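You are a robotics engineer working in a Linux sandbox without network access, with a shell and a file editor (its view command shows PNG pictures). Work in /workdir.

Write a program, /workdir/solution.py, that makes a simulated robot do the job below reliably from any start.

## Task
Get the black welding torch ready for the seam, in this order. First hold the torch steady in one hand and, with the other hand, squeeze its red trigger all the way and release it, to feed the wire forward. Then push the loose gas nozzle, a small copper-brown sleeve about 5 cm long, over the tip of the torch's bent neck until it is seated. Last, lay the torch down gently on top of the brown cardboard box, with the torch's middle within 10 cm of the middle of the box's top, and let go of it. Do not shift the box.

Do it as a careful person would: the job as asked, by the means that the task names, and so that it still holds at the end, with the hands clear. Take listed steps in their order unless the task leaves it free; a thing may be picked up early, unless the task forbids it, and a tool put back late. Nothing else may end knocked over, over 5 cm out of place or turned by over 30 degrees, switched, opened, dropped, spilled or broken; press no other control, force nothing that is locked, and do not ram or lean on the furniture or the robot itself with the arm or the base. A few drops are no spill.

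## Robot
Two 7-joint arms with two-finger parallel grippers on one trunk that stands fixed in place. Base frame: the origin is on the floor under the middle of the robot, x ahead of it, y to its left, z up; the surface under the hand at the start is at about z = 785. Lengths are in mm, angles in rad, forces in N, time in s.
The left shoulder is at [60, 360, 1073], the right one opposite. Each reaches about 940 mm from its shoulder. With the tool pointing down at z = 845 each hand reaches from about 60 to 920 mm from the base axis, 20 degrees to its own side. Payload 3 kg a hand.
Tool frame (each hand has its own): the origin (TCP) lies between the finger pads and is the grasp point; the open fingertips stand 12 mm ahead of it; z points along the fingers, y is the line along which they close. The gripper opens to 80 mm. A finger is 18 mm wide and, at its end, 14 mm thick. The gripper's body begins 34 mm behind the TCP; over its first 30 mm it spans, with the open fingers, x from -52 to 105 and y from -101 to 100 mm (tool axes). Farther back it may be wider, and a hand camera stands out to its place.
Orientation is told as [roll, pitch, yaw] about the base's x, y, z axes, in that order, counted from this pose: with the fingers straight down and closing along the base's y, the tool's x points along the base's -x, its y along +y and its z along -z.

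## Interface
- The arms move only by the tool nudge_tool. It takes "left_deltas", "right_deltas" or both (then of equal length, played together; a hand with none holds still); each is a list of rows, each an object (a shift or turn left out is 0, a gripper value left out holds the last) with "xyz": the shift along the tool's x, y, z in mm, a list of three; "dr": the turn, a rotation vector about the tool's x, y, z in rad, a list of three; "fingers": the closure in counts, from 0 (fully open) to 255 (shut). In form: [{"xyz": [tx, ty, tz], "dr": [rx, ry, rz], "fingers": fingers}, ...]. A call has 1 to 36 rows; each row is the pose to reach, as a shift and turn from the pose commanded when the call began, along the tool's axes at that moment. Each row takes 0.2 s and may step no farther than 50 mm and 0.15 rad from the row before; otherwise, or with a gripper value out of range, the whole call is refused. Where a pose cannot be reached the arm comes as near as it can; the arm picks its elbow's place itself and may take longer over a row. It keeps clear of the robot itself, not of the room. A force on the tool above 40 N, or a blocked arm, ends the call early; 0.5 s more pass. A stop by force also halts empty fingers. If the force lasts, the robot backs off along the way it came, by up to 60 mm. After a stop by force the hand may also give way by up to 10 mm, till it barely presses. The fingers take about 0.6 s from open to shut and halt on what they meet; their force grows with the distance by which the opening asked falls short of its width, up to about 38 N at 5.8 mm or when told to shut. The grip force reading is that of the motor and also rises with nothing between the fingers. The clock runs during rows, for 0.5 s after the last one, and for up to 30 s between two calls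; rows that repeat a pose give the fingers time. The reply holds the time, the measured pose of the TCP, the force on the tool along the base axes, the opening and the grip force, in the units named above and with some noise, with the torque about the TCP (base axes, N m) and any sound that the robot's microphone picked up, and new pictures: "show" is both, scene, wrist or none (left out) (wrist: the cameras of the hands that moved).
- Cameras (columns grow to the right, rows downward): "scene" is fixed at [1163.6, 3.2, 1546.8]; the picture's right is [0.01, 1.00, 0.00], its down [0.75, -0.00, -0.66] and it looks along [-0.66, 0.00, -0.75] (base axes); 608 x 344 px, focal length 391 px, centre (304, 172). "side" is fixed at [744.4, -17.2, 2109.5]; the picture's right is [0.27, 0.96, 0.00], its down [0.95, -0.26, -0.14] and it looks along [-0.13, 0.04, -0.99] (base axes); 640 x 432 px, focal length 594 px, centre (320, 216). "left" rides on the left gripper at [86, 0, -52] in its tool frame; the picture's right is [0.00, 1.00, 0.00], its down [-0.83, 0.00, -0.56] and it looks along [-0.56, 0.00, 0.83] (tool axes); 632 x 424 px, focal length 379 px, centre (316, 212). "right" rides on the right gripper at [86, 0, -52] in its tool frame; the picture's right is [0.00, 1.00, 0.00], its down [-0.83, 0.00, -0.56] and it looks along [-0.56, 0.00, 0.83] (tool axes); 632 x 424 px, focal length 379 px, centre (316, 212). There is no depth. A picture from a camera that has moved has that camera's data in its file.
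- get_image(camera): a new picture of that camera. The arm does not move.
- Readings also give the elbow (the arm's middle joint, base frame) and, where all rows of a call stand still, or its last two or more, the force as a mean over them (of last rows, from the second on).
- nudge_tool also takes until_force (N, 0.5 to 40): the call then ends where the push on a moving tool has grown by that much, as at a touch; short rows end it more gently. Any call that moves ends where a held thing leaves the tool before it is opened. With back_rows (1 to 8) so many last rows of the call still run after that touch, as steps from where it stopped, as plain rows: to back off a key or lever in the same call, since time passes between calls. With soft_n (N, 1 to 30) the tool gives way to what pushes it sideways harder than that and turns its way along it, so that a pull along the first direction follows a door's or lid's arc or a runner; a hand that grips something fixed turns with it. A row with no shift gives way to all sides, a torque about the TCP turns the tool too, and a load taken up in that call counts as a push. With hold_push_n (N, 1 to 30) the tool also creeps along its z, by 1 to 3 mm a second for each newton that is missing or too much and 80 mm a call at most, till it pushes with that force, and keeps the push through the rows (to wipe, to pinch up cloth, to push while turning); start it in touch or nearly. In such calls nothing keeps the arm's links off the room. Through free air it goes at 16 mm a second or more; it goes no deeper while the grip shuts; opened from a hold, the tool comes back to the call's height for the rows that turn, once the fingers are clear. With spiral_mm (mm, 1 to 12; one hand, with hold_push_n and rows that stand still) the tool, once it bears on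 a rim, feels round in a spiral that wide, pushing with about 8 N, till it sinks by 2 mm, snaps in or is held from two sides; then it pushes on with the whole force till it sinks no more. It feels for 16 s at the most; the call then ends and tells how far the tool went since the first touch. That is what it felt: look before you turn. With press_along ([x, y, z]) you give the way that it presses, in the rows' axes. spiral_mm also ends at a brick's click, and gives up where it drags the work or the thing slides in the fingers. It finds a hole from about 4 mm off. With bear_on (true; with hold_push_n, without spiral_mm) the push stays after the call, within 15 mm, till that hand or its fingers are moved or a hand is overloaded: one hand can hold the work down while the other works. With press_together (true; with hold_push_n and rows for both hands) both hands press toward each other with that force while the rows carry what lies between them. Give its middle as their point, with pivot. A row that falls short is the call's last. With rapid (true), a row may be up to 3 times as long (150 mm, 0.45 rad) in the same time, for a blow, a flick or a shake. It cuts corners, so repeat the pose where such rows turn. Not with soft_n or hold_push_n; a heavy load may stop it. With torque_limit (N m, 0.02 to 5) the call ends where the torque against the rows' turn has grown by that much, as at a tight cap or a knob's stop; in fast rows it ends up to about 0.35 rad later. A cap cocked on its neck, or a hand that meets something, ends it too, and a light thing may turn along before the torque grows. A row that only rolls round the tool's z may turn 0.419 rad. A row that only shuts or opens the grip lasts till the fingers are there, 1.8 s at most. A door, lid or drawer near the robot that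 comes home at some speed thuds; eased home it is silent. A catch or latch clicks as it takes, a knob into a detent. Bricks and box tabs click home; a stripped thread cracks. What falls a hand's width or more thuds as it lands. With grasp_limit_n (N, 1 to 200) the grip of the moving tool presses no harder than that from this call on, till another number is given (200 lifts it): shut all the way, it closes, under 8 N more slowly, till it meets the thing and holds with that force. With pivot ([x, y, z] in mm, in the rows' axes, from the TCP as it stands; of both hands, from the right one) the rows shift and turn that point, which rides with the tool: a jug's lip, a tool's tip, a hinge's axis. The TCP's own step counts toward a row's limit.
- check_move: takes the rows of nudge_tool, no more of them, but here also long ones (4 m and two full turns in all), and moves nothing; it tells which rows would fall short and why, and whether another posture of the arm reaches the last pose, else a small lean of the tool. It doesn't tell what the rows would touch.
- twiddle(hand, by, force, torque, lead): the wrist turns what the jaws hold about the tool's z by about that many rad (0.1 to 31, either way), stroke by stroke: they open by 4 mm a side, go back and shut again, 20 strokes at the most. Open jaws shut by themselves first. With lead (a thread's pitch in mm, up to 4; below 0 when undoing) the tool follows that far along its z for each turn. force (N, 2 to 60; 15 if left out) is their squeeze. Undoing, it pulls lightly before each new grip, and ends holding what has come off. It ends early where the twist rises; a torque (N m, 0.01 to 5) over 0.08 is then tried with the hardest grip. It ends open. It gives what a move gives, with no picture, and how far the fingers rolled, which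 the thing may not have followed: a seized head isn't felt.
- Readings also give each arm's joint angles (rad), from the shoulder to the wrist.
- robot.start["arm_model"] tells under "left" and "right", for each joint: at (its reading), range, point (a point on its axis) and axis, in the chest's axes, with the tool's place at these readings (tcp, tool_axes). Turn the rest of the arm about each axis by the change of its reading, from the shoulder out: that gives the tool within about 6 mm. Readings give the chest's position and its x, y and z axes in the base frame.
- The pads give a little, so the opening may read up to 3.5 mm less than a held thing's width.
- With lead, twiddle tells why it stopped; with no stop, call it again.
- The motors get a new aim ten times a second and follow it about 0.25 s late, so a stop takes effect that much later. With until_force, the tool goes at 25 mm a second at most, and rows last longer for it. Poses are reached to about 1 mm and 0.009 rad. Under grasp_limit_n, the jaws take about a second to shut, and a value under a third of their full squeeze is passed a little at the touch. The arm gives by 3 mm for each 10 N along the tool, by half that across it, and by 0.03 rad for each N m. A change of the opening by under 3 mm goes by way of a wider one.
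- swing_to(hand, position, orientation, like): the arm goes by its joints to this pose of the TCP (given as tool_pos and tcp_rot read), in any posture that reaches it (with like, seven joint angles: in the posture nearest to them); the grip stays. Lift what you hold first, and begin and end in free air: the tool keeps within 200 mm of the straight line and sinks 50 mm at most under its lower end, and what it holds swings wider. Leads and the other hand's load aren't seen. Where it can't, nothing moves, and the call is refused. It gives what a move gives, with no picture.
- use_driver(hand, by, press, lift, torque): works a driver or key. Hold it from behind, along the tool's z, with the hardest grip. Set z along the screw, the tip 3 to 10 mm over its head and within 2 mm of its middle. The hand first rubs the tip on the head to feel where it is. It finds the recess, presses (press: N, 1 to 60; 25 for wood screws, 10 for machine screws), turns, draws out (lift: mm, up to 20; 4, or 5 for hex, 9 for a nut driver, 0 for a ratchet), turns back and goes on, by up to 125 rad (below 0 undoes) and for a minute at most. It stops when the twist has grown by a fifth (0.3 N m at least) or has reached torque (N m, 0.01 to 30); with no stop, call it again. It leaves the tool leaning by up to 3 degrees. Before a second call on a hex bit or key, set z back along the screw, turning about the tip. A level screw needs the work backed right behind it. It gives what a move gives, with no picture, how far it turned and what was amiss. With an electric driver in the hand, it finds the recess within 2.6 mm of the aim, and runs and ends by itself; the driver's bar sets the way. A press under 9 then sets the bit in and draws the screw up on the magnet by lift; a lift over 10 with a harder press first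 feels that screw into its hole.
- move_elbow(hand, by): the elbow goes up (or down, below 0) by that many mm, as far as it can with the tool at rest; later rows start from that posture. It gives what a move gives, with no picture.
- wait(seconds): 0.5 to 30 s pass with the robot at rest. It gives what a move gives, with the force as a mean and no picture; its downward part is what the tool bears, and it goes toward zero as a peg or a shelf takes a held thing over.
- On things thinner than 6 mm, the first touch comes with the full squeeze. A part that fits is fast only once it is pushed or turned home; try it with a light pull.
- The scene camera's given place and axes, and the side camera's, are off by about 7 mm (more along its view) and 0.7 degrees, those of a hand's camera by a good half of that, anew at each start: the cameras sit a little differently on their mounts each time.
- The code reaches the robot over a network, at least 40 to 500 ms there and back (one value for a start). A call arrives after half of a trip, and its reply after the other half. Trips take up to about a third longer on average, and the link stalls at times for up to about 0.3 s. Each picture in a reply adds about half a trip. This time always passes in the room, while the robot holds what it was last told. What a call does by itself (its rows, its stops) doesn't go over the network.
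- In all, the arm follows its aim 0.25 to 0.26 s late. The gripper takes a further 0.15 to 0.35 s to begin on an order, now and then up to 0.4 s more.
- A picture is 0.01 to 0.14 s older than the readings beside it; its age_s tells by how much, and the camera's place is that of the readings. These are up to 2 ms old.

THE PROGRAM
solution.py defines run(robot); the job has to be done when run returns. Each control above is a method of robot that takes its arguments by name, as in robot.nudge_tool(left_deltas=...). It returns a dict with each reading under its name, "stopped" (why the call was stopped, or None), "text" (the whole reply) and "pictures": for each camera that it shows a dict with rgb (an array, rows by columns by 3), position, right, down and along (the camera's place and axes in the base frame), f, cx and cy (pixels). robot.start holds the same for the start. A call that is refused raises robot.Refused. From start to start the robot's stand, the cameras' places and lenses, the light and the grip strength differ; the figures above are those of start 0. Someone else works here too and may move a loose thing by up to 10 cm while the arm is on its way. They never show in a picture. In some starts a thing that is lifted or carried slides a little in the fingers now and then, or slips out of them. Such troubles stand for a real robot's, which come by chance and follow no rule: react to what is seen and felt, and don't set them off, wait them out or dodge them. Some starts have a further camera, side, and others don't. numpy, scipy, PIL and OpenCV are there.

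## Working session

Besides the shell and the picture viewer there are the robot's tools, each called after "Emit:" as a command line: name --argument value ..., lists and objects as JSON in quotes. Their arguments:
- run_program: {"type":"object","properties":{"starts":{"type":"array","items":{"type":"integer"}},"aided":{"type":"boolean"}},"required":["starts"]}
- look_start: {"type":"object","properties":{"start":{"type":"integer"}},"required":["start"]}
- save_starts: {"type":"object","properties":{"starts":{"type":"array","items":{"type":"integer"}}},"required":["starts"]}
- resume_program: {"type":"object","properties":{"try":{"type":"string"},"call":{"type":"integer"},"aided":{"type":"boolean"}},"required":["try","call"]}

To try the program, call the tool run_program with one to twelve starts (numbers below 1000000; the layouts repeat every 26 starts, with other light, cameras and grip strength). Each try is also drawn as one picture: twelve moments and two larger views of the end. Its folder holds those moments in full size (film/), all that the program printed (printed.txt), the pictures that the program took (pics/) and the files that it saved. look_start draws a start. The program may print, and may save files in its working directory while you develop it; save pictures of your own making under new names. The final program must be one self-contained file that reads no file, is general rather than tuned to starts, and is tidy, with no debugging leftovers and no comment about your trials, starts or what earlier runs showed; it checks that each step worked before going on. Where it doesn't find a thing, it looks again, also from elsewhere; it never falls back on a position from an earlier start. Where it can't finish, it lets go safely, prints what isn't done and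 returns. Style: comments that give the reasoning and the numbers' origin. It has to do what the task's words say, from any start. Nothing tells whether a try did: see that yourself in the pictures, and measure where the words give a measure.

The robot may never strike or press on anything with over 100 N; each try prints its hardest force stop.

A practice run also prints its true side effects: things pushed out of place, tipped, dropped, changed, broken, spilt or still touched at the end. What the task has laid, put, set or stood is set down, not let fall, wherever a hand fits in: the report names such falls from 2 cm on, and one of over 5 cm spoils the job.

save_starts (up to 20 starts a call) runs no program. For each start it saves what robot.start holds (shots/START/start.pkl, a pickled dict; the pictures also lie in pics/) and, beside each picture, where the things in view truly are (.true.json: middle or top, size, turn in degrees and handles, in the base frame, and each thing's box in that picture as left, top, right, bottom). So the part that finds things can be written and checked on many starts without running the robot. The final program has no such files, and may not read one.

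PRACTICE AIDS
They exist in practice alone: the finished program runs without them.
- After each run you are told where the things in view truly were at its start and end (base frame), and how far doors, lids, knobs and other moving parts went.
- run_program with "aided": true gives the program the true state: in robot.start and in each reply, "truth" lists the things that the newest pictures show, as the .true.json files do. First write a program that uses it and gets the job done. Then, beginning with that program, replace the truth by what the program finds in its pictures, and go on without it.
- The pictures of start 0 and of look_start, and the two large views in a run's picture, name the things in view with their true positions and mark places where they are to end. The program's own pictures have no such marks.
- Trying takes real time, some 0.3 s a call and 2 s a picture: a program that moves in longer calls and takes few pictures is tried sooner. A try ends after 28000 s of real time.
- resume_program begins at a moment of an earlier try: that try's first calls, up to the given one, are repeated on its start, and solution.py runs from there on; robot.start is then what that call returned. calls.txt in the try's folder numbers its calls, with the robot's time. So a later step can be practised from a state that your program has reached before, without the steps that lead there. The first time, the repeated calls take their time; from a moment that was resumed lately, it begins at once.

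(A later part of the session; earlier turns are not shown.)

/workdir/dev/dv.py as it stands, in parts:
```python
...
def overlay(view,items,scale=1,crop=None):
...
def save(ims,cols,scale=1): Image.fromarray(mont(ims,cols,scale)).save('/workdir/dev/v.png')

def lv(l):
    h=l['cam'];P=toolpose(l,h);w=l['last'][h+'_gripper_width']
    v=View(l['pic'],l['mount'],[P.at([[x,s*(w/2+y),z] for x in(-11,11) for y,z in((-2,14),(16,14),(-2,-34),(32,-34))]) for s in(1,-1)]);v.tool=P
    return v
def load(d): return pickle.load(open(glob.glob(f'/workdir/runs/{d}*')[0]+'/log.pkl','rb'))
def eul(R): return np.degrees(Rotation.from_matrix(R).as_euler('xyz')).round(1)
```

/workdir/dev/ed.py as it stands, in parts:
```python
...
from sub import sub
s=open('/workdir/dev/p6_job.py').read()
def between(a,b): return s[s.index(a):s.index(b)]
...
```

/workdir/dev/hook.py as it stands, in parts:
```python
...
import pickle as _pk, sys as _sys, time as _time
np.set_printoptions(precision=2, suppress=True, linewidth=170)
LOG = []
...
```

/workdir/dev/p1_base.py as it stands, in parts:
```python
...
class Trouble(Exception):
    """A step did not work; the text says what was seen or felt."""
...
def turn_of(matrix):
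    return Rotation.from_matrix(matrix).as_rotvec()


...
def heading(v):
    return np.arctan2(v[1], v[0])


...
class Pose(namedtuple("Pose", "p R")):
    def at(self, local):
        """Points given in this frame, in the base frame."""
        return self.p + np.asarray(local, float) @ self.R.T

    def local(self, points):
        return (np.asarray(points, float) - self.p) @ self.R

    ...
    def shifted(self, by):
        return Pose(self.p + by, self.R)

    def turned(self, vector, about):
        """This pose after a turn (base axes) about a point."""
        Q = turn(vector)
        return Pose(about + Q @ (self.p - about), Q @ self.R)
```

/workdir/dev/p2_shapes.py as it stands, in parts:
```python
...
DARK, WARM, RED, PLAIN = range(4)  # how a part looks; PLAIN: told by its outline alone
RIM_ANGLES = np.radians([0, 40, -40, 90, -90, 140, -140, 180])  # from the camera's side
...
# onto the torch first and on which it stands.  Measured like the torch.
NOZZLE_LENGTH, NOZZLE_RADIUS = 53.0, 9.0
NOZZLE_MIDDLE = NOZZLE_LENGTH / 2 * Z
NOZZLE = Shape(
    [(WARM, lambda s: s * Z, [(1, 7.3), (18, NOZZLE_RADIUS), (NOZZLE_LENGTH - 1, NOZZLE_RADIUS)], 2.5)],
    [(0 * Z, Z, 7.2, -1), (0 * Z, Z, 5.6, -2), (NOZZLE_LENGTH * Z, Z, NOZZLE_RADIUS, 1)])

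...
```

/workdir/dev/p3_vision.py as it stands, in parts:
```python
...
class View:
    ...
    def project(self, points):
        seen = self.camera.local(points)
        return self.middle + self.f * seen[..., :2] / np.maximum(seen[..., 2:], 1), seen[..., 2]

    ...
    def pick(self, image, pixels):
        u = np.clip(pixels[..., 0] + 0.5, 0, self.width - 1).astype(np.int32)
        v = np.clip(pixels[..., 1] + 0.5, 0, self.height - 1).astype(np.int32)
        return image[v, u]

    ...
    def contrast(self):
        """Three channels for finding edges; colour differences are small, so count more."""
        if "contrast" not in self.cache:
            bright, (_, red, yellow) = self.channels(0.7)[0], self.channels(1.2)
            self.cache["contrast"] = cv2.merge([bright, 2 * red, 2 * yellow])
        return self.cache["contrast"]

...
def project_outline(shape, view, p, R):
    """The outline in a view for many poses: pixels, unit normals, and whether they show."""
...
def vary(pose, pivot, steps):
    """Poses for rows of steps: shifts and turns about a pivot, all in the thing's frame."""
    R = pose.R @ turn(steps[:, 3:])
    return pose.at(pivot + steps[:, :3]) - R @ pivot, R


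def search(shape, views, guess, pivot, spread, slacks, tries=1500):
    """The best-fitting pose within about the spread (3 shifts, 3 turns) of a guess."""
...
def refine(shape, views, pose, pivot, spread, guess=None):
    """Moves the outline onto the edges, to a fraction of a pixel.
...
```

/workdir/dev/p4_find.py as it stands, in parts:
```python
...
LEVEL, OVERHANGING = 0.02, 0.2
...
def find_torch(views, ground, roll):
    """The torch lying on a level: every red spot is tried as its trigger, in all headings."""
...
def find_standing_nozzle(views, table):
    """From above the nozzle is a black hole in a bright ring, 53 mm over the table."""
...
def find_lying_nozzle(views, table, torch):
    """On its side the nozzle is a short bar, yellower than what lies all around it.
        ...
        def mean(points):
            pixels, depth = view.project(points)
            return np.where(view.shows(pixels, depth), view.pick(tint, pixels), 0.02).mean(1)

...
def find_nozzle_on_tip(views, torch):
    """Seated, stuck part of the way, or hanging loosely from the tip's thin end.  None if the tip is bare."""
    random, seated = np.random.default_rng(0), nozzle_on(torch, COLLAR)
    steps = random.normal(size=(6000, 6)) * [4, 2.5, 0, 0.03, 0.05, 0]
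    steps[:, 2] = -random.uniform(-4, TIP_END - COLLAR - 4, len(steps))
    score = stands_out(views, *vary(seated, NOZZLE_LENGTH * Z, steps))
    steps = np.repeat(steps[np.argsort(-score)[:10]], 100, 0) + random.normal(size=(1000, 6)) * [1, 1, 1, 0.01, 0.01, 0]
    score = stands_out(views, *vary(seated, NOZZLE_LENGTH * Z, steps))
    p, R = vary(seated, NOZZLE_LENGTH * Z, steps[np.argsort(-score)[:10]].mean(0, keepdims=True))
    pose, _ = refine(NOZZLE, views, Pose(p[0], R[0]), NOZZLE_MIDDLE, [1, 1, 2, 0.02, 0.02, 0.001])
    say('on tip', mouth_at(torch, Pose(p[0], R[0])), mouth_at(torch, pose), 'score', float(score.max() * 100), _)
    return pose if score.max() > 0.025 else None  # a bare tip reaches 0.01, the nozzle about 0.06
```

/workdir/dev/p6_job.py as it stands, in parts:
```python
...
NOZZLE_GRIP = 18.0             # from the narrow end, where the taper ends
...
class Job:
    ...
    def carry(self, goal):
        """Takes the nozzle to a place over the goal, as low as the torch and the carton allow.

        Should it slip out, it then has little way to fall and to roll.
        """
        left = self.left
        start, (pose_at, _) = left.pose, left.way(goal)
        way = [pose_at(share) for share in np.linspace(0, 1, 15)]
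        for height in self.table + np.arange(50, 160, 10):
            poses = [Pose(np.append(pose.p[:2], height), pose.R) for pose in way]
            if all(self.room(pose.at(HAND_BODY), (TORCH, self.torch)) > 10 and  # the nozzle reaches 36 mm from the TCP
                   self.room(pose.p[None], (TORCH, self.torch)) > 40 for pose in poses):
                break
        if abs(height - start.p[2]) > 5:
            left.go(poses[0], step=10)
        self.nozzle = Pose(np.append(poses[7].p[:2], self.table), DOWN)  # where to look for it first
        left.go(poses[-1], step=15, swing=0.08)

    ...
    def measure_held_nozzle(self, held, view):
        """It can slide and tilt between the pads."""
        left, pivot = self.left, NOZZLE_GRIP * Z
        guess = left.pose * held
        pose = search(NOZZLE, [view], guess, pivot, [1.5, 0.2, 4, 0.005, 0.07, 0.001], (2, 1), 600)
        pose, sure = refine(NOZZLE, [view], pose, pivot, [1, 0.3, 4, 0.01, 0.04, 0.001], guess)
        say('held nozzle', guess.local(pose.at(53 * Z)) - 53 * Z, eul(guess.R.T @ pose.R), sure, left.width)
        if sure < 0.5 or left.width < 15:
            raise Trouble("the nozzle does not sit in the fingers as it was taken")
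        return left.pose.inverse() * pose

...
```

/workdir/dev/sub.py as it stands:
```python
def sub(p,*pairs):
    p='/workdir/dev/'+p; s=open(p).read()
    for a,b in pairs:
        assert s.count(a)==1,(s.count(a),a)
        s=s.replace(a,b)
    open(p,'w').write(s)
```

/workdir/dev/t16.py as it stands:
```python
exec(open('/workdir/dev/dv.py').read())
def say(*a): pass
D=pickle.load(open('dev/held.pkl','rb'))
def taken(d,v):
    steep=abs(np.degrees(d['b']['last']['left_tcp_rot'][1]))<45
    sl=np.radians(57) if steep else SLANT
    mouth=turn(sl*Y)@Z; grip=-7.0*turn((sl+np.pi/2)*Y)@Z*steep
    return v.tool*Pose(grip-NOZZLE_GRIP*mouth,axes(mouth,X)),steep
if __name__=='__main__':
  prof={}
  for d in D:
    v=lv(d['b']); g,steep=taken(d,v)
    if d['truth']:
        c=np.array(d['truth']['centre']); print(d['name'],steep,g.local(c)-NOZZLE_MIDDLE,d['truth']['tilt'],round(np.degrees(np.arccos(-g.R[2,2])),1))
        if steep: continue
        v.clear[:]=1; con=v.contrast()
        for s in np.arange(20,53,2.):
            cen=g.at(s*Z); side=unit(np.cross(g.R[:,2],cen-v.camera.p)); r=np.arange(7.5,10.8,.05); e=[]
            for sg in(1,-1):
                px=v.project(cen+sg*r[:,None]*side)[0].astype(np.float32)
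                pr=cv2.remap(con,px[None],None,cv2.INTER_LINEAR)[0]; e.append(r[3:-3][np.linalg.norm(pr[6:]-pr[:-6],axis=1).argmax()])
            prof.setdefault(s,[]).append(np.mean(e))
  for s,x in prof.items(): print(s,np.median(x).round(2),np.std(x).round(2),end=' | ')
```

```bash
cd /workdir && python3 - <<'E'
import sys; sys.path.insert(0,'dev')
from sub import sub
sub('p2_shapes.py',
("""    [(WARM, lambda s: s * Z, [(1, 7.3), (18, NOZZLE_RADIUS), (NOZZLE_LENGTH - 1, NOZZLE_RADIUS)], 2.5)],
    [(0 * Z, Z, 7.2, -1), (0 * Z, Z, 5.6, -2), (NOZZLE_LENGTH * Z, Z, NOZZLE_RADIUS, 1)])""",
"""    [(WARM, lambda s: s * Z, [(1, 7.3), (18, NOZZLE_RADIUS), (46, NOZZLE_RADIUS)], 2.5),
     (WARM, lambda s: s * Z, [(47, 9.45), (NOZZLE_LENGTH, 9.45)], 2)],
    [(0 * Z, Z, 7.2, -1), (0 * Z, Z, 5.6, -2), (NOZZLE_LENGTH * Z, Z, 9.45, 1)])"""))
E
cat > dev/t17.py <<'E'
exec(open('/workdir/dev/t16.py').read().split("if __name__")[0])
def tint_step(views,p,R,D=2.5):
    total=0
    for view in views:
        _,pixels,normal,shows=project_outline(NOZZLE,view,p,R)
        middle=view.project(p+R@NOZZLE_MIDDLE)[0]
        out=D*normal*np.sign(np.sum(normal*(pixels-middle[:,None]),-1,keepdims=True))
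        tint=view.tint()
        step=np.minimum(view.pick(tint,pixels-out)-view.pick(tint,pixels+out),0.05)
        w=np.where(np.arange(step.shape[1])<2*len(NOZZLE.radius),1,3)
        total=total+(step*shows)@w
    return total/len(views)
def find_held(views,guess):
    rnd=np.random.default_rng(0); piv=NOZZLE_GRIP*Z
    spread=np.array([5,0.3,9,0.004,0.17,0])
    steps=rnd.normal(size=(4000,6))*spread; steps[0]=0
    for sc in(0.25,0.1,0.04,0):
        score=tint_step(views,*vary(guess,piv,steps))-PRI*np.sum((steps/(spread+1e-9))**2,1)
        best=steps[np.argsort(-score)[:20]]
        steps=np.repeat(best,50,0); steps+=rnd.normal(size=steps.shape)*np.array([5,2,9,0.03,0.17,0])*sc
    p,R=vary(guess,piv,best.mean(0,keepdims=True)); coarse=Pose(p[0],R[0])
    pose,sure=refine(NOZZLE,views,coarse,piv,[2,0.3,2,0.01,0.08,0.001])
    return coarse,pose,sure,score.max()
PRI=float(sys.argv[1]); MASK=int(sys.argv[2])
rnd=np.random.default_rng(1); E=[]
for d in D:
    V=[lv(d['a']),lv(d['b'])]; g,steep=taken(d,V[1])
    # the nozzle rides with the hand: both pictures as if from the second place
    V[0].camera=V[1].camera
    if not MASK:
        for v in V: v.clear[:]=1
    ref=g
    if d['truth']:
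        ref=g.turned(g.R[:,1]*0,g.p).shifted(np.array(d['truth']['centre'])-g.at(NOZZLE_MIDDLE))
    for k in range(2):
        off=np.array([[rnd.uniform(-5,5),0,rnd.uniform(-15,8),0,rnd.uniform(-.2,.2),0]])*k*('407_' not in d['name'])
        p,R=vary(g,18*Z,off); c,pose,sure,sc=find_held(V,Pose(p[0],R[0]))
        row=[*(ref.local(c.at(53*Z))-53*Z)[[0,2]],np.degrees(turn_of(g.R.T@c.R))[1],*(ref.local(pose.at(53*Z))-53*Z),np.degrees(turn_of(g.R.T@pose.R))[1],sure,sc]
        if '407_' in d['name']:
            if k==0: print(d['name'],np.round(row,2))
        else: E.append([steep,k,*row])
E=np.array(E)
for st in(0,1):
    for k in(0,1):
        e=E[(E[:,0]==st)&(E[:,1]==k),2:]; print('steep',st,'wrong guess',k,'\n mean',e.mean(0).round(2),'\n sd  ',e.std(0).round(2),'\n max ',abs(e).max(0).round(2),'min',e[:,-2:].min(0).round(2))
E
time python3 dev/t17.py 0.01 1; python3 dev/t17.py 0.01 0
```

```text
030_start407_39 [-15.99  16.23 -19.17 -14.4   -0.63  15.88 -18.9    0.89   2.08]
030_start407_41 [-15.98  16.13 -19.95 -14.74  -0.7   15.6  -19.81   0.86   2.09]
030_start407_43 [-14.45  13.1  -19.64 -13.47  -1.1   13.61 -18.04   1.     2.24]
steep 0 wrong guess 0 
 mean [-11.76   2.6  -17.42 -10.01   0.01   2.31 -15.65   0.71   1.04] 
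 sd   [ 5.91  1.25 14.54  7.1   0.41  1.64 15.68  0.22  0.09] 
 max  [20.53  4.61 39.12 20.21  0.7   4.84 39.25  1.    1.26] min [0.4  0.89]
steep 0 wrong guess 1 
 mean [ -9.73   2.46 -11.36  -7.75   0.21   1.99  -9.4    0.78   1.  ] 
 sd   [ 4.73  1.36 10.81  5.77  0.44  1.54 11.77  0.19  0.1 ] 
 max  [22.33  6.3  43.14 21.62  1.05  6.15 43.67  1.    1.21] min [0.47 0.85]
steep 1 wrong guess 0 
 mean [-1.65 -1.47 10.78 -1.18  0.05 -1.49 11.04  0.83  1.31] 
 sd   [4.86 1.46 7.34 4.49 0.38 1.51 6.9  0.09 0.1 ] 
 max  [18.85  3.2  16.39 17.97  0.73  3.5  17.5   0.95  1.49] min [0.63 1.14]
steep 1 wrong guess 1 
 mean [-3.52 -1.49  8.35 -1.85  0.04 -1.4   9.83  0.84  1.29] 
 sd   [3.68 1.4  9.43 3.52 0.39 1.65 9.17 0.1  0.13] 
 max  [15.4   3.28 20.48 14.51  0.66  3.72 21.64  1.    1.5 ] min [0.65 1.08]
030_start407_39 [-15.9   16.1  -19.72 -14.3   -0.65  15.7  -19.78   0.91   2.63]
030_start407_41 [-16.57  16.33 -19.25 -14.71  -0.69  15.56 -19.93   0.89   2.61]
030_start407_43 [-15.14  12.95 -20.01 -13.46  -1.11  13.57 -18.14   0.99   2.59]
steep 0 wrong guess 0 
 mean [-15.74   4.73 -18.64 -13.78  -0.14   4.47 -17.51   0.64   1.75] 
 sd   [ 5.11  1.82 14.85  6.42  0.46  2.45 16.05  0.14  0.16] 
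 max  [21.05  8.86 39.   20.32  0.96 10.3  39.8   0.87  2.11] min [0.39 1.5 ]
steep 0 wrong guess 1 
 mean [-14.04   4.63 -13.98 -11.83  -0.04   4.29 -12.35   0.64   1.69] 
 sd   [ 6.25  1.75 16.83  7.16  0.62  2.33 17.62  0.14  0.15] 
 max  [25.12  8.8  41.16 24.58  1.12  9.28 41.4   0.89  1.98] min [0.41 1.35]
steep 1 wrong guess 0 
 mean [-2.67 -1.77 12.22 -1.62  0.11 -2.37 12.28  0.74  1.87] 
 sd   [4.61 1.36 6.44 4.46 0.36 1.72 6.79 0.07 0.16] 
 max  [18.64  3.09 20.68 17.85  0.76  4.62 21.02  0.88  2.22] min [0.58 1.56]
steep 1 wrong guess 1 
 mean [-2.84 -2.21 12.95 -1.46  0.05 -3.11 13.55  0.71  1.88] 
 sd   [5.51 0.7  7.87 5.02 0.42 0.99 8.14 0.07 0.15] 
 max  [22.74  3.3  20.22 20.33  0.81  4.22 22.13  0.89  2.2 ] min [0.58 1.52]
real	0m29.877s
user	0m27.722s
sys	0m2.282s
```

```bash
cd /workdir && python3 - <<'E'
s=open('dev/t17.py').read()
a=s.index('def tint_step'); b=s.index('def find_held')
s=s[:a]+'''def tint_step(views,p,R):
    view=views[-1]
    _,pixels,normal,shows=project_outline(NOZZLE,view,p,R)
    middle=view.project(p+R@NOZZLE_MIDDLE)[0]
    out=normal*np.sign(np.sum(normal*(pixels-middle[:,None]),-1,keepdims=True))
    tint=np.mean([v.tint() for v in views],0); con=np.mean([v.contrast() for v in views],0)
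    at=lambda im,k: cv2.remap(im,np.float32(pixels+k*out),None,cv2.INTER_LINEAR,borderMode=cv2.BORDER_REPLICATE)
    step=np.minimum((at(tint,-IN)-at(tint,OUT))/0.05,1)
    edge=np.minimum(np.linalg.norm(at(con,1)-at(con,-1),axis=2)/CAP,1)
    good=(LAM*step+edge)*shows; n=2*len(NOZZLE.radius)
    mouth=np.zeros(good.shape[1],bool); mouth[n+2::3]=True; mouth[n+9:]=False
    sides=good[:,:n].sum(1)/np.maximum(shows[:,:n].sum(1),8)
    return sides+0.5*good[:,mouth].mean(1)
IN,OUT,CAP,LAM=map(float,sys.argv[3:7])
'''+s[b:]
s=s.replace("print('steep',st,'wrong guess',k,'\\n mean',e.mean(0).round(2),'\\n sd  ',e.std(0).round(2),'\\n max ',abs(e).max(0).round(2),'min',e[:,-2:].min(0).round(2))","print(st,k,'mean',e.mean(0).round(1),'sd',e.std(0).round(1)[:7],'max',abs(e).max(0).round(1)[:7],'min',e[:,-2:].min(0).round(2))")
s+="\n"
open('dev/t17.py','w').write(s.replace("linewidth=170","linewidth=250"))
E
for a in "0.01 1 5 2 0.3 1" "0.03 1 5 2 0.15 1" "0.03 1 6 3 0.3 0.5"; do (echo "== $a"; python3 dev/t17.py $a) > "/tmp/o_${a// /_}" & done; wait; cat /tmp/o_0.0*| sed 's/  */ /g'
```

```text
== 0.01 1 5 2 0.3 1
030_start407_39 [-13.46 15.47 -16.87 -12.5 -0.7 15.07 -16.17 0.95 2.26]
030_start407_41 [-11.82 14.31 -17.59 -11.2 -0.78 14.08 -15.36 0.98 2.22]
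030_start407_43 [-11.78 13.74 -10.81 -11.24 -0.96 13.34 -9.94 0.97 2.14]
0 0 mean [-2.2 0.4 -3.1 -1.6 -0.1 0.2 -2.5 1. 2.6] sd [1.6 0.8 2.2 1.1 0.4 0.8 1.8] max [5.7 1.7 7.1 3.9 0.7 1.7 5.3] min [1. 2.36]
0 1 mean [-2. 0.4 -2.3 -1.6 -0.1 0.3 -1.8 1. 2.6] sd [1.6 0.8 3.1 1.1 0.4 0.7 2.7] max [5.2 1.9 6.8 3.8 0.7 1.7 6. ] min [1. 2.34]
1 0 mean [-3.4 0.1 -8.2 -2.7 -0.1 0.1 -7.2 1. 2.5] sd [1.6 0.8 2.9 1.3 0.4 0.8 3. ] max [ 6.3 1.6 13.6 5.1 0.7 1.7 12.5] min [0.89 2.35]
1 1 mean [-3.4 -0. -8.8 -3.2 -0.1 -0. -8.4 1. 2.5] sd [1.7 0.8 3.3 2.2 0.4 0.7 3.3] max [ 7.3 1.5 16.7 10.6 0.7 1.7 15.8] min [0.89 2.31]
== 0.03 1 5 2 0.15 1
030_start407_39 [-11.31 14.86 -12.73 -11.22 -0.73 14.72 -12.94 0.97 2.38]
030_start407_41 [-11.67 14.6 -13.59 -11.61 -0.81 14.53 -13.88 0.97 2.37]
030_start407_43 [-12.45 13.98 -10.45 -11.27 -0.95 13.49 -9.18 0.95 2.28]
0 0 mean [-2.6 0.6 -2.8 -1.6 -0.1 0.3 -1.8 1. 2.8] sd [1.6 1. 1.9 1. 0.4 0.8 1.7] max [6.2 2. 5.8 3.9 0.7 1.7 4.5] min [1. 2.6]
0 1 mean [-1.9 0.5 -1.8 -1.5 -0.1 0.3 -1.3 1. 2.7] sd [1.9 1. 3.5 1.1 0.4 0.8 3.3] max [ 6. 2.4 10.6 3.6 0.7 2. 9.4] min [1. 2.55]
1 0 mean [-3.4 0.2 -7.2 -2.5 -0. 0.3 -6.1 1. 2.8] sd [1.3 0.7 2.5 1.3 0.4 0.7 2.5] max [ 6.2 1.6 12.9 5.1 0.7 1.8 12.2] min [0.87 2.61]
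1 1 mean [-3.5 0.2 -7.1 -2.5 -0.1 0.3 -5.9 1. 2.7] sd [1.4 0.8 2.5 1.2 0.4 0.8 2.6] max [ 6.4 1.7 12. 4.9 0.7 1.8 11.4] min [0.89 2.55]
== 0.03 1 6 3 0.3 0.5
030_start407_39 [-12.56 14.93 -15.82 -11.15 -0.73 14.57 -13.51 0.97 1.55]
030_start407_41 [-11.17 14.47 -12.63 -11.66 -0.78 14.58 -13.73 0.97 1.5 ]
030_start407_43 [ -9.03 13.11 -4.97 -10.78 -0.94 13.76 -7.53 0.95 1.35]
0 0 mean [-1.8 0.4 -1.7 -1.4 -0.1 0.3 -1.3 1. 2. ] sd [1.4 0.9 1.6 1. 0.4 0.8 1.4] max [4.9 1.9 4.1 3.5 0.7 1.9 3.7] min [1. 1.82]
0 1 mean [-1.5 0.3 -1.4 -1.4 -0.1 0.3 -1.3 1. 1.9] sd [1.5 0.8 3.9 1.1 0.4 0.7 3.4] max [ 4. 1.9 10.6 3.7 0.7 1.7 9.8] min [1. 1.76]
1 0 mean [-3.5 0.2 -6.4 -3.2 -0.1 0.3 -5.8 1. 1.8] sd [2.1 0.6 2.5 2.4 0.4 0.7 2.7] max [ 7.8 1.7 9.9 9.1 0.7 1.8 10.6] min [0.76 1.69]
1 1 mean [-4.2 0.1 -6.8 -4.3 -0.2 0.1 -6.6 0.9 1.8] sd [2.5 0.7 2.9 3.1 0.4 0.8 3.2] max [ 8.2 1.2 11.1 9.6 0.8 1.5 10.3] min [0.61 1.6 ]
```

```bash
cd /workdir && python3 - <<'E'
import sys; sys.path.insert(0,'dev')
from sub import sub
sub('p2_shapes.py',("[(47, 9.45), (NOZZLE_LENGTH, 9.45)]","[(47, 9.3), (NOZZLE_LENGTH, 9.3)]"),("(NOZZLE_LENGTH * Z, Z, 9.45, 1)","(NOZZLE_LENGTH * Z, Z, 9.3, 1)"))
open('dev/p4_find.py','a').write('''
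def on_silhouette(view, p, R):
    """How well the nozzle's sides and mouth lie on sharp edges with yellow inside only, for many poses."""
    _, pixels, normal, shows = project_outline(NOZZLE, view, p, R)
    middle = view.project(p + R @ NOZZLE_MIDDLE)[0]
    out = normal * np.sign(np.sum(normal * (pixels - middle[:, None]), -1, keepdims=True))

    def across(image, inside, outside):
        inner, outer = (cv2.remap(image, np.float32(pixels + by * out), None, cv2.INTER_LINEAR,
                                  borderMode=cv2.BORDER_REPLICATE) for by in (-inside, outside))
        return inner - outer

    # The flanks are dark for some pixels, so the colour is taken from deeper inside.
    good = shows * (np.minimum(across(view.tint(), 5, 2) / 0.05, 1) +
                    np.minimum(np.linalg.norm(across(view.contrast(), 1, 1), axis=2) / 0.15, 1))
    sides = 2 * len(NOZZLE.radius)
    mouth = good[:, sides + 2:sides + 9:3]  # the last of the three rims, at its first three angles
    return good[:, :sides].sum(1) / np.maximum(shows[:, :sides].sum(1), 8) + 0.5 * mouth.mean(1)


def find_held_nozzle(view, guess, grip):
    """Between the pads it can slide and tilt, but not go aside.  Its width tells its distance."""
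    random, spread = np.random.default_rng(0), np.array([5, 0.3, 9, 0.004, 0.17, 1e-6])
    steps = random.normal(size=(4000, 6)) * spread
    for stride in (0.25, 0.1, 0.04, 0):
        score = on_silhouette(view, *vary(guess, grip, steps)) - 0.03 * np.sum((steps / spread) ** 2, 1)
        best = steps[np.argsort(-score)[:20]]
        steps = np.repeat(best, 50, 0) + random.normal(size=(1000, 6)) * [5, 2, 9, 0.03, 0.17, 0] * stride
    p, R = vary(guess, grip, best.mean(0, keepdims=True))
    pose, on_edges = refine(NOZZLE, [view], Pose(p[0], R[0]), grip, [2, 0.3, 2, 0.01, 0.08, 0.001])
    # That distance is good to 3 or 4 mm at worst; unless the mouth has clearly moved, the grasp tells it better.
    if np.linalg.norm(guess.local(pose.at(NOZZLE_LENGTH * Z)) - NOZZLE_LENGTH * Z) < 4.5:
        return refine(NOZZLE, [view], pose, grip, [1, 0.3, 4, 0.01, 0.03, 0.001], guess)
    return pose, on_edges

''')
sub('p4_find.py',("about 0.06\n\n\ndef on_sil" if "about 0.06\n\n\ndef on_sil" in open('dev/p4_find.py').read() else "about 0.06\n\ndef on_sil","about 0.06\n\n\ndef on_sil"))
sub('p6_job.py',
('''        """It can slide and tilt between the pads."""
        left, pivot = self.left, NOZZLE_GRIP * Z
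        guess = left.pose * held
        pose = search(NOZZLE, [view], guess, pivot, [1.5, 0.2, 4, 0.005, 0.07, 0.001], (2, 1), 600)
        pose, sure = refine(NOZZLE, [view], pose, pivot, [1, 0.3, 4, 0.01, 0.04, 0.001], guess)
''','''        left = self.left
        guess = left.pose * held
        pose, sure = find_held_nozzle(view, guess, NOZZLE_GRIP * Z)
'''),
('''        if sure < 0.5 or left.width < 15:
            raise Trouble("the nozzle does not sit in the fingers as it was taken")''',
'''        if sure < 0.65 or left.width < 14:
            raise Trouble("the nozzle is not to be seen in the fingers")'''))
E
cat > dev/t18.py <<'E'
exec(open('/workdir/dev/t16.py').read().split("if __name__")[0])
rnd=np.random.default_rng(1); E=[]
for d in D:
    v=lv(d['b']); g,steep=taken(d,v); ref=g
    if d['truth']: ref=g.shifted(np.array(d['truth']['centre'])-g.at(NOZZLE_MIDDLE))
    for k in range(3):
        off=np.array([[rnd.uniform(-5,5),0,rnd.uniform(-15,8),0,rnd.uniform(-.2,.2),0]])*(k>0)*('407_' not in d['name'])
        p,R=vary(g,18*Z,off); pose,sure=find_held_nozzle(v,Pose(p[0],R[0]),18*Z)
        row=[*(ref.local(pose.at(53*Z))-53*Z),np.degrees(turn_of(g.R.T@pose.R))[1],sure]
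        if '407_' in d['name']:
            if k==0: print(d['name'],np.round(row,2))
        else:
            E.append([steep,k>0,*row])
            if abs(row[0])>4 or sure<.8: print('  ',d['name'],k,np.round(row,2))
E=np.array(E)
for st in(0,1):
    for k in(0,1):
        e=E[(E[:,0]==st)&(E[:,1]==k),2:]; print(st,k,'mean',e.mean(0).round(1),'sd',e.std(0).round(1),'max',abs(e).max(0).round(1),'min',e[:,-1].min().round(2))
E
python3 dev/t18.py
cat > dev/t19.py <<'E'
exec(open('/workdir/dev/dv.py').read())
def say(*a): pass
L=load('030_start407'); table=784.36
torch,s=find_torch([lv(L[64]),lv(L[65])],table,LEVEL); print('torch',torch.p,eul(torch.R),s)
ims=[]
for i in (51,53,55,57,59,66,68,70,72,74,76,78):
    V=[lv(L[i]),lv(L[i+1])]
    pose,s=find_lying_nozzle(V,table,torch); st=find_standing_nozzle(V,table)[1]
    print(i,pose and pose.at(NOZZLE_MIDDLE),pose and round(np.degrees(heading(pose.R[:,2]))),round(s,2),round(st,2))
    if i in(57,66,68,70): ims+=[overlay(v,[(NOZZLE,pose)] if pose else [],2,(380,380)) if pose else cv2.resize(v.picture['rgb'],(380,380)) for v in V]
save(ims,4)
E
python3 dev/t19.py
```

```text
   023_start0 1 [-4.51 -0.08  1.01 -6.79  1.  ]
   026_start2 1 [ -4.01   0.6   -0.32 -10.51   1.  ]
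   026_start2 2 [ -4.21   0.6   -0.39 -11.14   1.  ]
   027_start11 0 [-4.52  0.14  0.63 -5.3   0.95]
   027_start11 1 [ -5.71   0.15  -0.11 -10.66   0.79]
   027_start11 2 [-4.18  0.14  0.66 -5.27  0.89]
   028_start13 0 [ 2.47 -0.3   0.04  0.    0.59]
   028_start14 2 [ -4.76   0.03   0.81 -10.46   0.88]
   028_start15 1 [ -4.28  -0.15   0.04 -10.04   0.84]
   028_start9 1 [ -6.56   0.12   0.24 -10.77   0.76]
   029_start19 0 [-5.3  -0.25 -0.19 -6.72  0.63]
   029_start19 1 [-5.55 -0.34  0.01 -4.75  0.63]
   029_start20 2 [-4.03 -0.13  1.16 -4.73  1.  ]
   031_start407 2 [-6.58 -0.8   2.42 -4.95  0.71]
030_start407_39 [-11.02  -0.66  14.85 -12.62   0.97]
030_start407_41 [-11.13  -0.72  14.99  -9.86   0.97]
030_start407_43 [-11.01  -0.9   13.58  -8.88   0.97]
   030_start410_91 0 [-5.2  -0.32  1.68 -7.    0.95]
   030_start410_91 2 [-5.57 -0.33  1.62 -7.25  0.95]
0 0 mean [-0.5 -0.1  0.1  0.   1. ] sd [0.8 0.3 0.9 0.1 0. ] max [2.3 0.7 2.3 0.3 1. ] min 1.0
0 1 mean [-1.3 -0.1  0.3 -1.3  1. ] sd [1.8 0.3 0.9 4.4 0. ] max [ 6.6  0.8  2.4 10.5  1. ] min 0.71
1 0 mean [-1.  -0.   0.9 -1.8  0.9] sd [2.3 0.3 0.8 3.  0.1] max [5.3 0.6 2.2 8.5 1. ] min 0.59
1 1 mean [-2.7 -0.1  0.2 -6.4  0.9] sd [1.8 0.4 0.8 4.4 0.1] max [ 6.6  0.7  2.4 14.2  1. ] min 0.63
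torch [ 626.952 -102.678  803.338] [ 0.   1.3 82.3] 0.7234228924087992
51 [647.9    51.914 793.581] -48 0.77 0.4
53 None None 0.0 0.35
55 None None 0.0 0.38
57 [645.758  54.846 793.29 ] -48 0.79 0.4
59 [645.769  54.873 793.793] -48 0.92 0.44
66 [650.127  38.319 793.558] -57 0.71 0.42
68 [647.848  41.606 793.562] -56 0.64 0.43
70 [649.82   42.11  793.245] -60 0.54 0.44
72 None None 0.0 0.38
74 [660.89   17.401 793.378] 99 0.33 0.48
76 None None 0.0 0.22
78 None None 0.0 0.32Traceback (most recent call last):
  File "<stdin>", line 40, in <module>
  File "/workdir/dev/sub.py", line 4, in sub
    assert s.count(a)==1,(s.count(a),a)
           ^^^^^^^^^^^^^
AssertionError: (0, 'about 0.06\n\ndef on_sil')
```

View /workdir/dev/v.png

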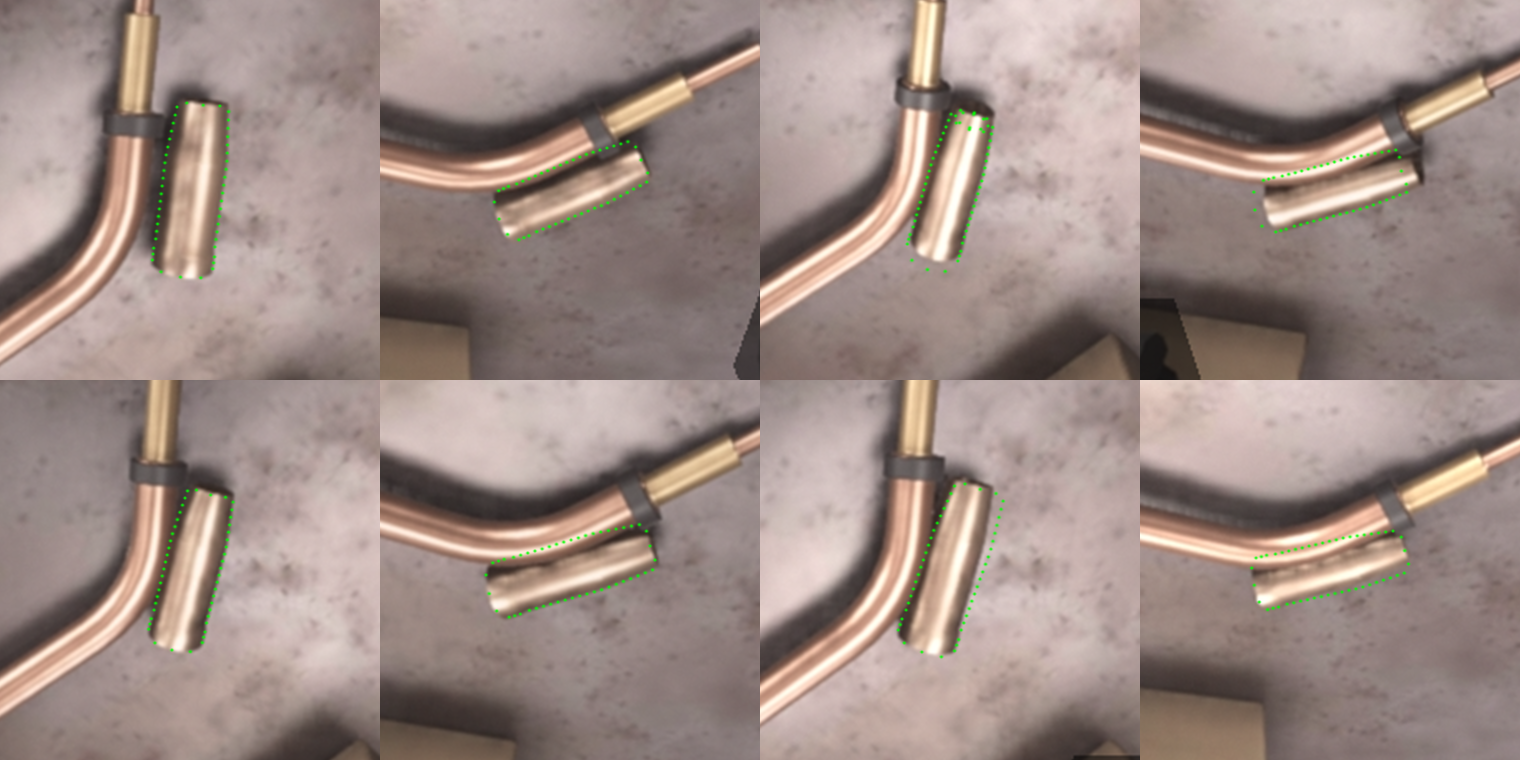

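```bash
cd /workdir && cat > dev/t20.py <<'E'
exec(open('/workdir/dev/t16.py').read().split("if __name__")[0])
ims=[]
for d in D:
    if d['name'] in('030_start410_91','027_start11','029_start19','028_start13'):
        v=lv(d['b']); g,steep=taken(d,v); pose,sure=find_held_nozzle(v,g,18*Z)
        if d['truth']: g=g.shifted(np.array(d['truth']['centre'])-g.at(NOZZLE_MIDDLE))
        ims.append(np.vstack([overlay(v,[(NOZZLE,q)],3)[660:1100,770:1140] for q in(g,pose)]))
save(ims,4)
E
python3 dev/t20.py
```

```text
(no output)
```

View /workdir/dev/v.png

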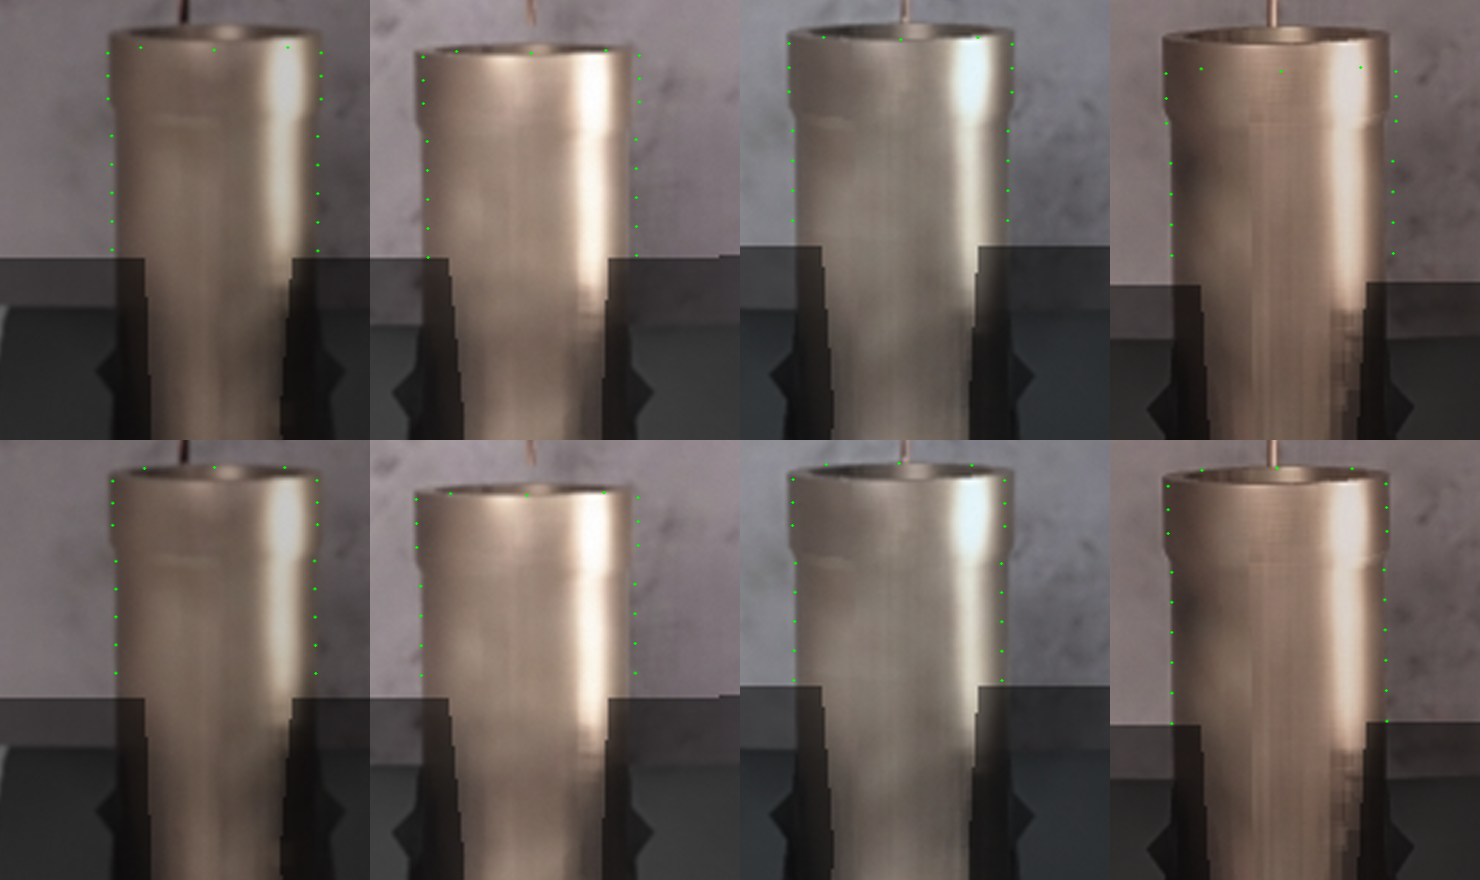

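```bash
cd /workdir && python3 - <<'E'
import sys,re; sys.path.insert(0,'dev')
from sub import sub
s=open('dev/p4_find.py').read(); s=s[:s.index('def on_silhouette')].rstrip()+'''


def on_silhouette(view, p, R):
    """How well the nozzle's flanks and mouth lie on sharp edges with yellow inside only, for many poses."""
    _, pixels, normal, shows = project_outline(NOZZLE, view, p, R)
    radial = pixels - view.project(p + R @ NOZZLE_MIDDLE)[0][:, None]
    out = normal * np.sign(np.sum(normal * radial, -1, keepdims=True))

    def across(image, inside, outside):
        inner, outer = (cv2.remap(image, np.float32(pixels + by * out), None, cv2.INTER_LINEAR,
                                  borderMode=cv2.BORDER_REPLICATE) for by in (-inside, outside))
        return inner - outer

    # The flanks are dark for some pixels, so the colour is taken from deeper inside.
    good = (np.minimum(across(view.tint(), 5, 2) / 0.05, 1) +
            np.minimum(np.linalg.norm(across(view.contrast(), 1, 1), axis=2) / 0.15, 1))
    flanks = 2 * len(NOZZLE.radius)
    mouth = flanks + 2 + 3 * np.arange(len(RIM_ANGLES))  # the last of the three rims
    near, far = mouth[:3], mouth[-3:]
    looks_in = np.linalg.norm(radial[:, far[-1]], axis=1) > np.linalg.norm(radial[:, near[0]], axis=1)
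    return ((good * shows)[:, :flanks].sum(1) / np.maximum(shows[:, :flanks].sum(1), 8) +
            0.5 * np.where(looks_in, good[:, far].mean(1), good[:, near].mean(1)))


def find_held_nozzle(view, guess, grip):
    """Between the pads it can slide and tilt, but not go aside.  Its width tells its distance."""
    random, spread = np.random.default_rng(0), np.array([5, 0.3, 9, 0.004, 0.17, 1e-6])
    steps = random.normal(size=(4000, 6)) * spread
    for stride in (0.25, 0.1, 0.04, 0):
        score = on_silhouette(view, *vary(guess, grip, steps)) - 0.03 * np.sum((steps / spread) ** 2, 1)
        best = steps[np.argsort(-score)[:20]]
        steps = np.repeat(best, 50, 0) + random.normal(size=(1000, 6)) * [5, 2, 9, 0.03, 0.17, 0] * stride
    p, R = vary(guess, grip, best.mean(0, keepdims=True))
    return refine(NOZZLE, [view], Pose(p[0], R[0]), grip, [2, 0.3, 2, 0.01, 0.08, 0.001])

'''
open('dev/p4_find.py','w').write(s)
sub('p2_shapes.py',("[(47, 9.3), (NOZZLE_LENGTH, 9.3)]","[(47, 9.35), (NOZZLE_LENGTH, 9.35)]"),("(NOZZLE_LENGTH * Z, Z, 9.3, 1)","(NOZZLE_LENGTH * Z, Z, 9.35, 1)"),
("NOZZLE_LENGTH, NOZZLE_RADIUS = 53.0, 9.0","NOZZLE_LENGTH, NOZZLE_RADIUS = 53.0, 8.8"))
E
python3 dev/t18.py
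```

```text
   027_start11 1 [-5.63 -0.1   0.03 -9.76  0.68]
   027_start7 1 [-1.67 -0.61 -0.54  2.51  0.63]
   028_start15 0 [-2.93 -0.34  0.28  1.38  0.63]
   028_start15 1 [-3.31 -0.36  0.12  0.67  0.63]
   028_start15 2 [-3.66 -0.4   0.2   1.57  0.58]
   029_start19 1 [-1.68 -0.24  0.47  4.29  0.58]
   029_start20 1 [-3.66  0.04  1.42 -1.25  0.71]
   029_start20 2 [-4.04  0.02  0.99 -5.73  1.  ]
030_start407_39 [-10.44  -0.7   14.34 -14.21   0.97]
030_start407_41 [-10.46  -0.73  14.34 -12.04   1.  ]
030_start407_43 [-10.53  -0.93  13.14 -10.81   0.97]
0 0 mean [-0.4 -0.1 -0.1 -1.4  1. ] sd [1.4 0.3 0.8 2.  0. ] max [3.7 0.7 2.1 5.  1. ] min 0.88
0 1 mean [-0.3 -0.1 -0.1 -1.3  1. ] sd [1.4 0.3 0.8 3.9 0. ] max [4.  0.7 2.4 8.5 1. ] min 0.71
1 0 mean [-0.2 -0.1  0.3  0.   1. ] sd [1.2 0.4 0.7 2.1 0.1] max [2.9 0.7 2.1 5.2 1. ] min 0.63
1 1 mean [-0.8 -0.1  0.3 -1.5  0.9] sd [1.7 0.4 0.7 5.1 0.1] max [ 5.6  0.7  2.  14.9  1. ] min 0.58
```

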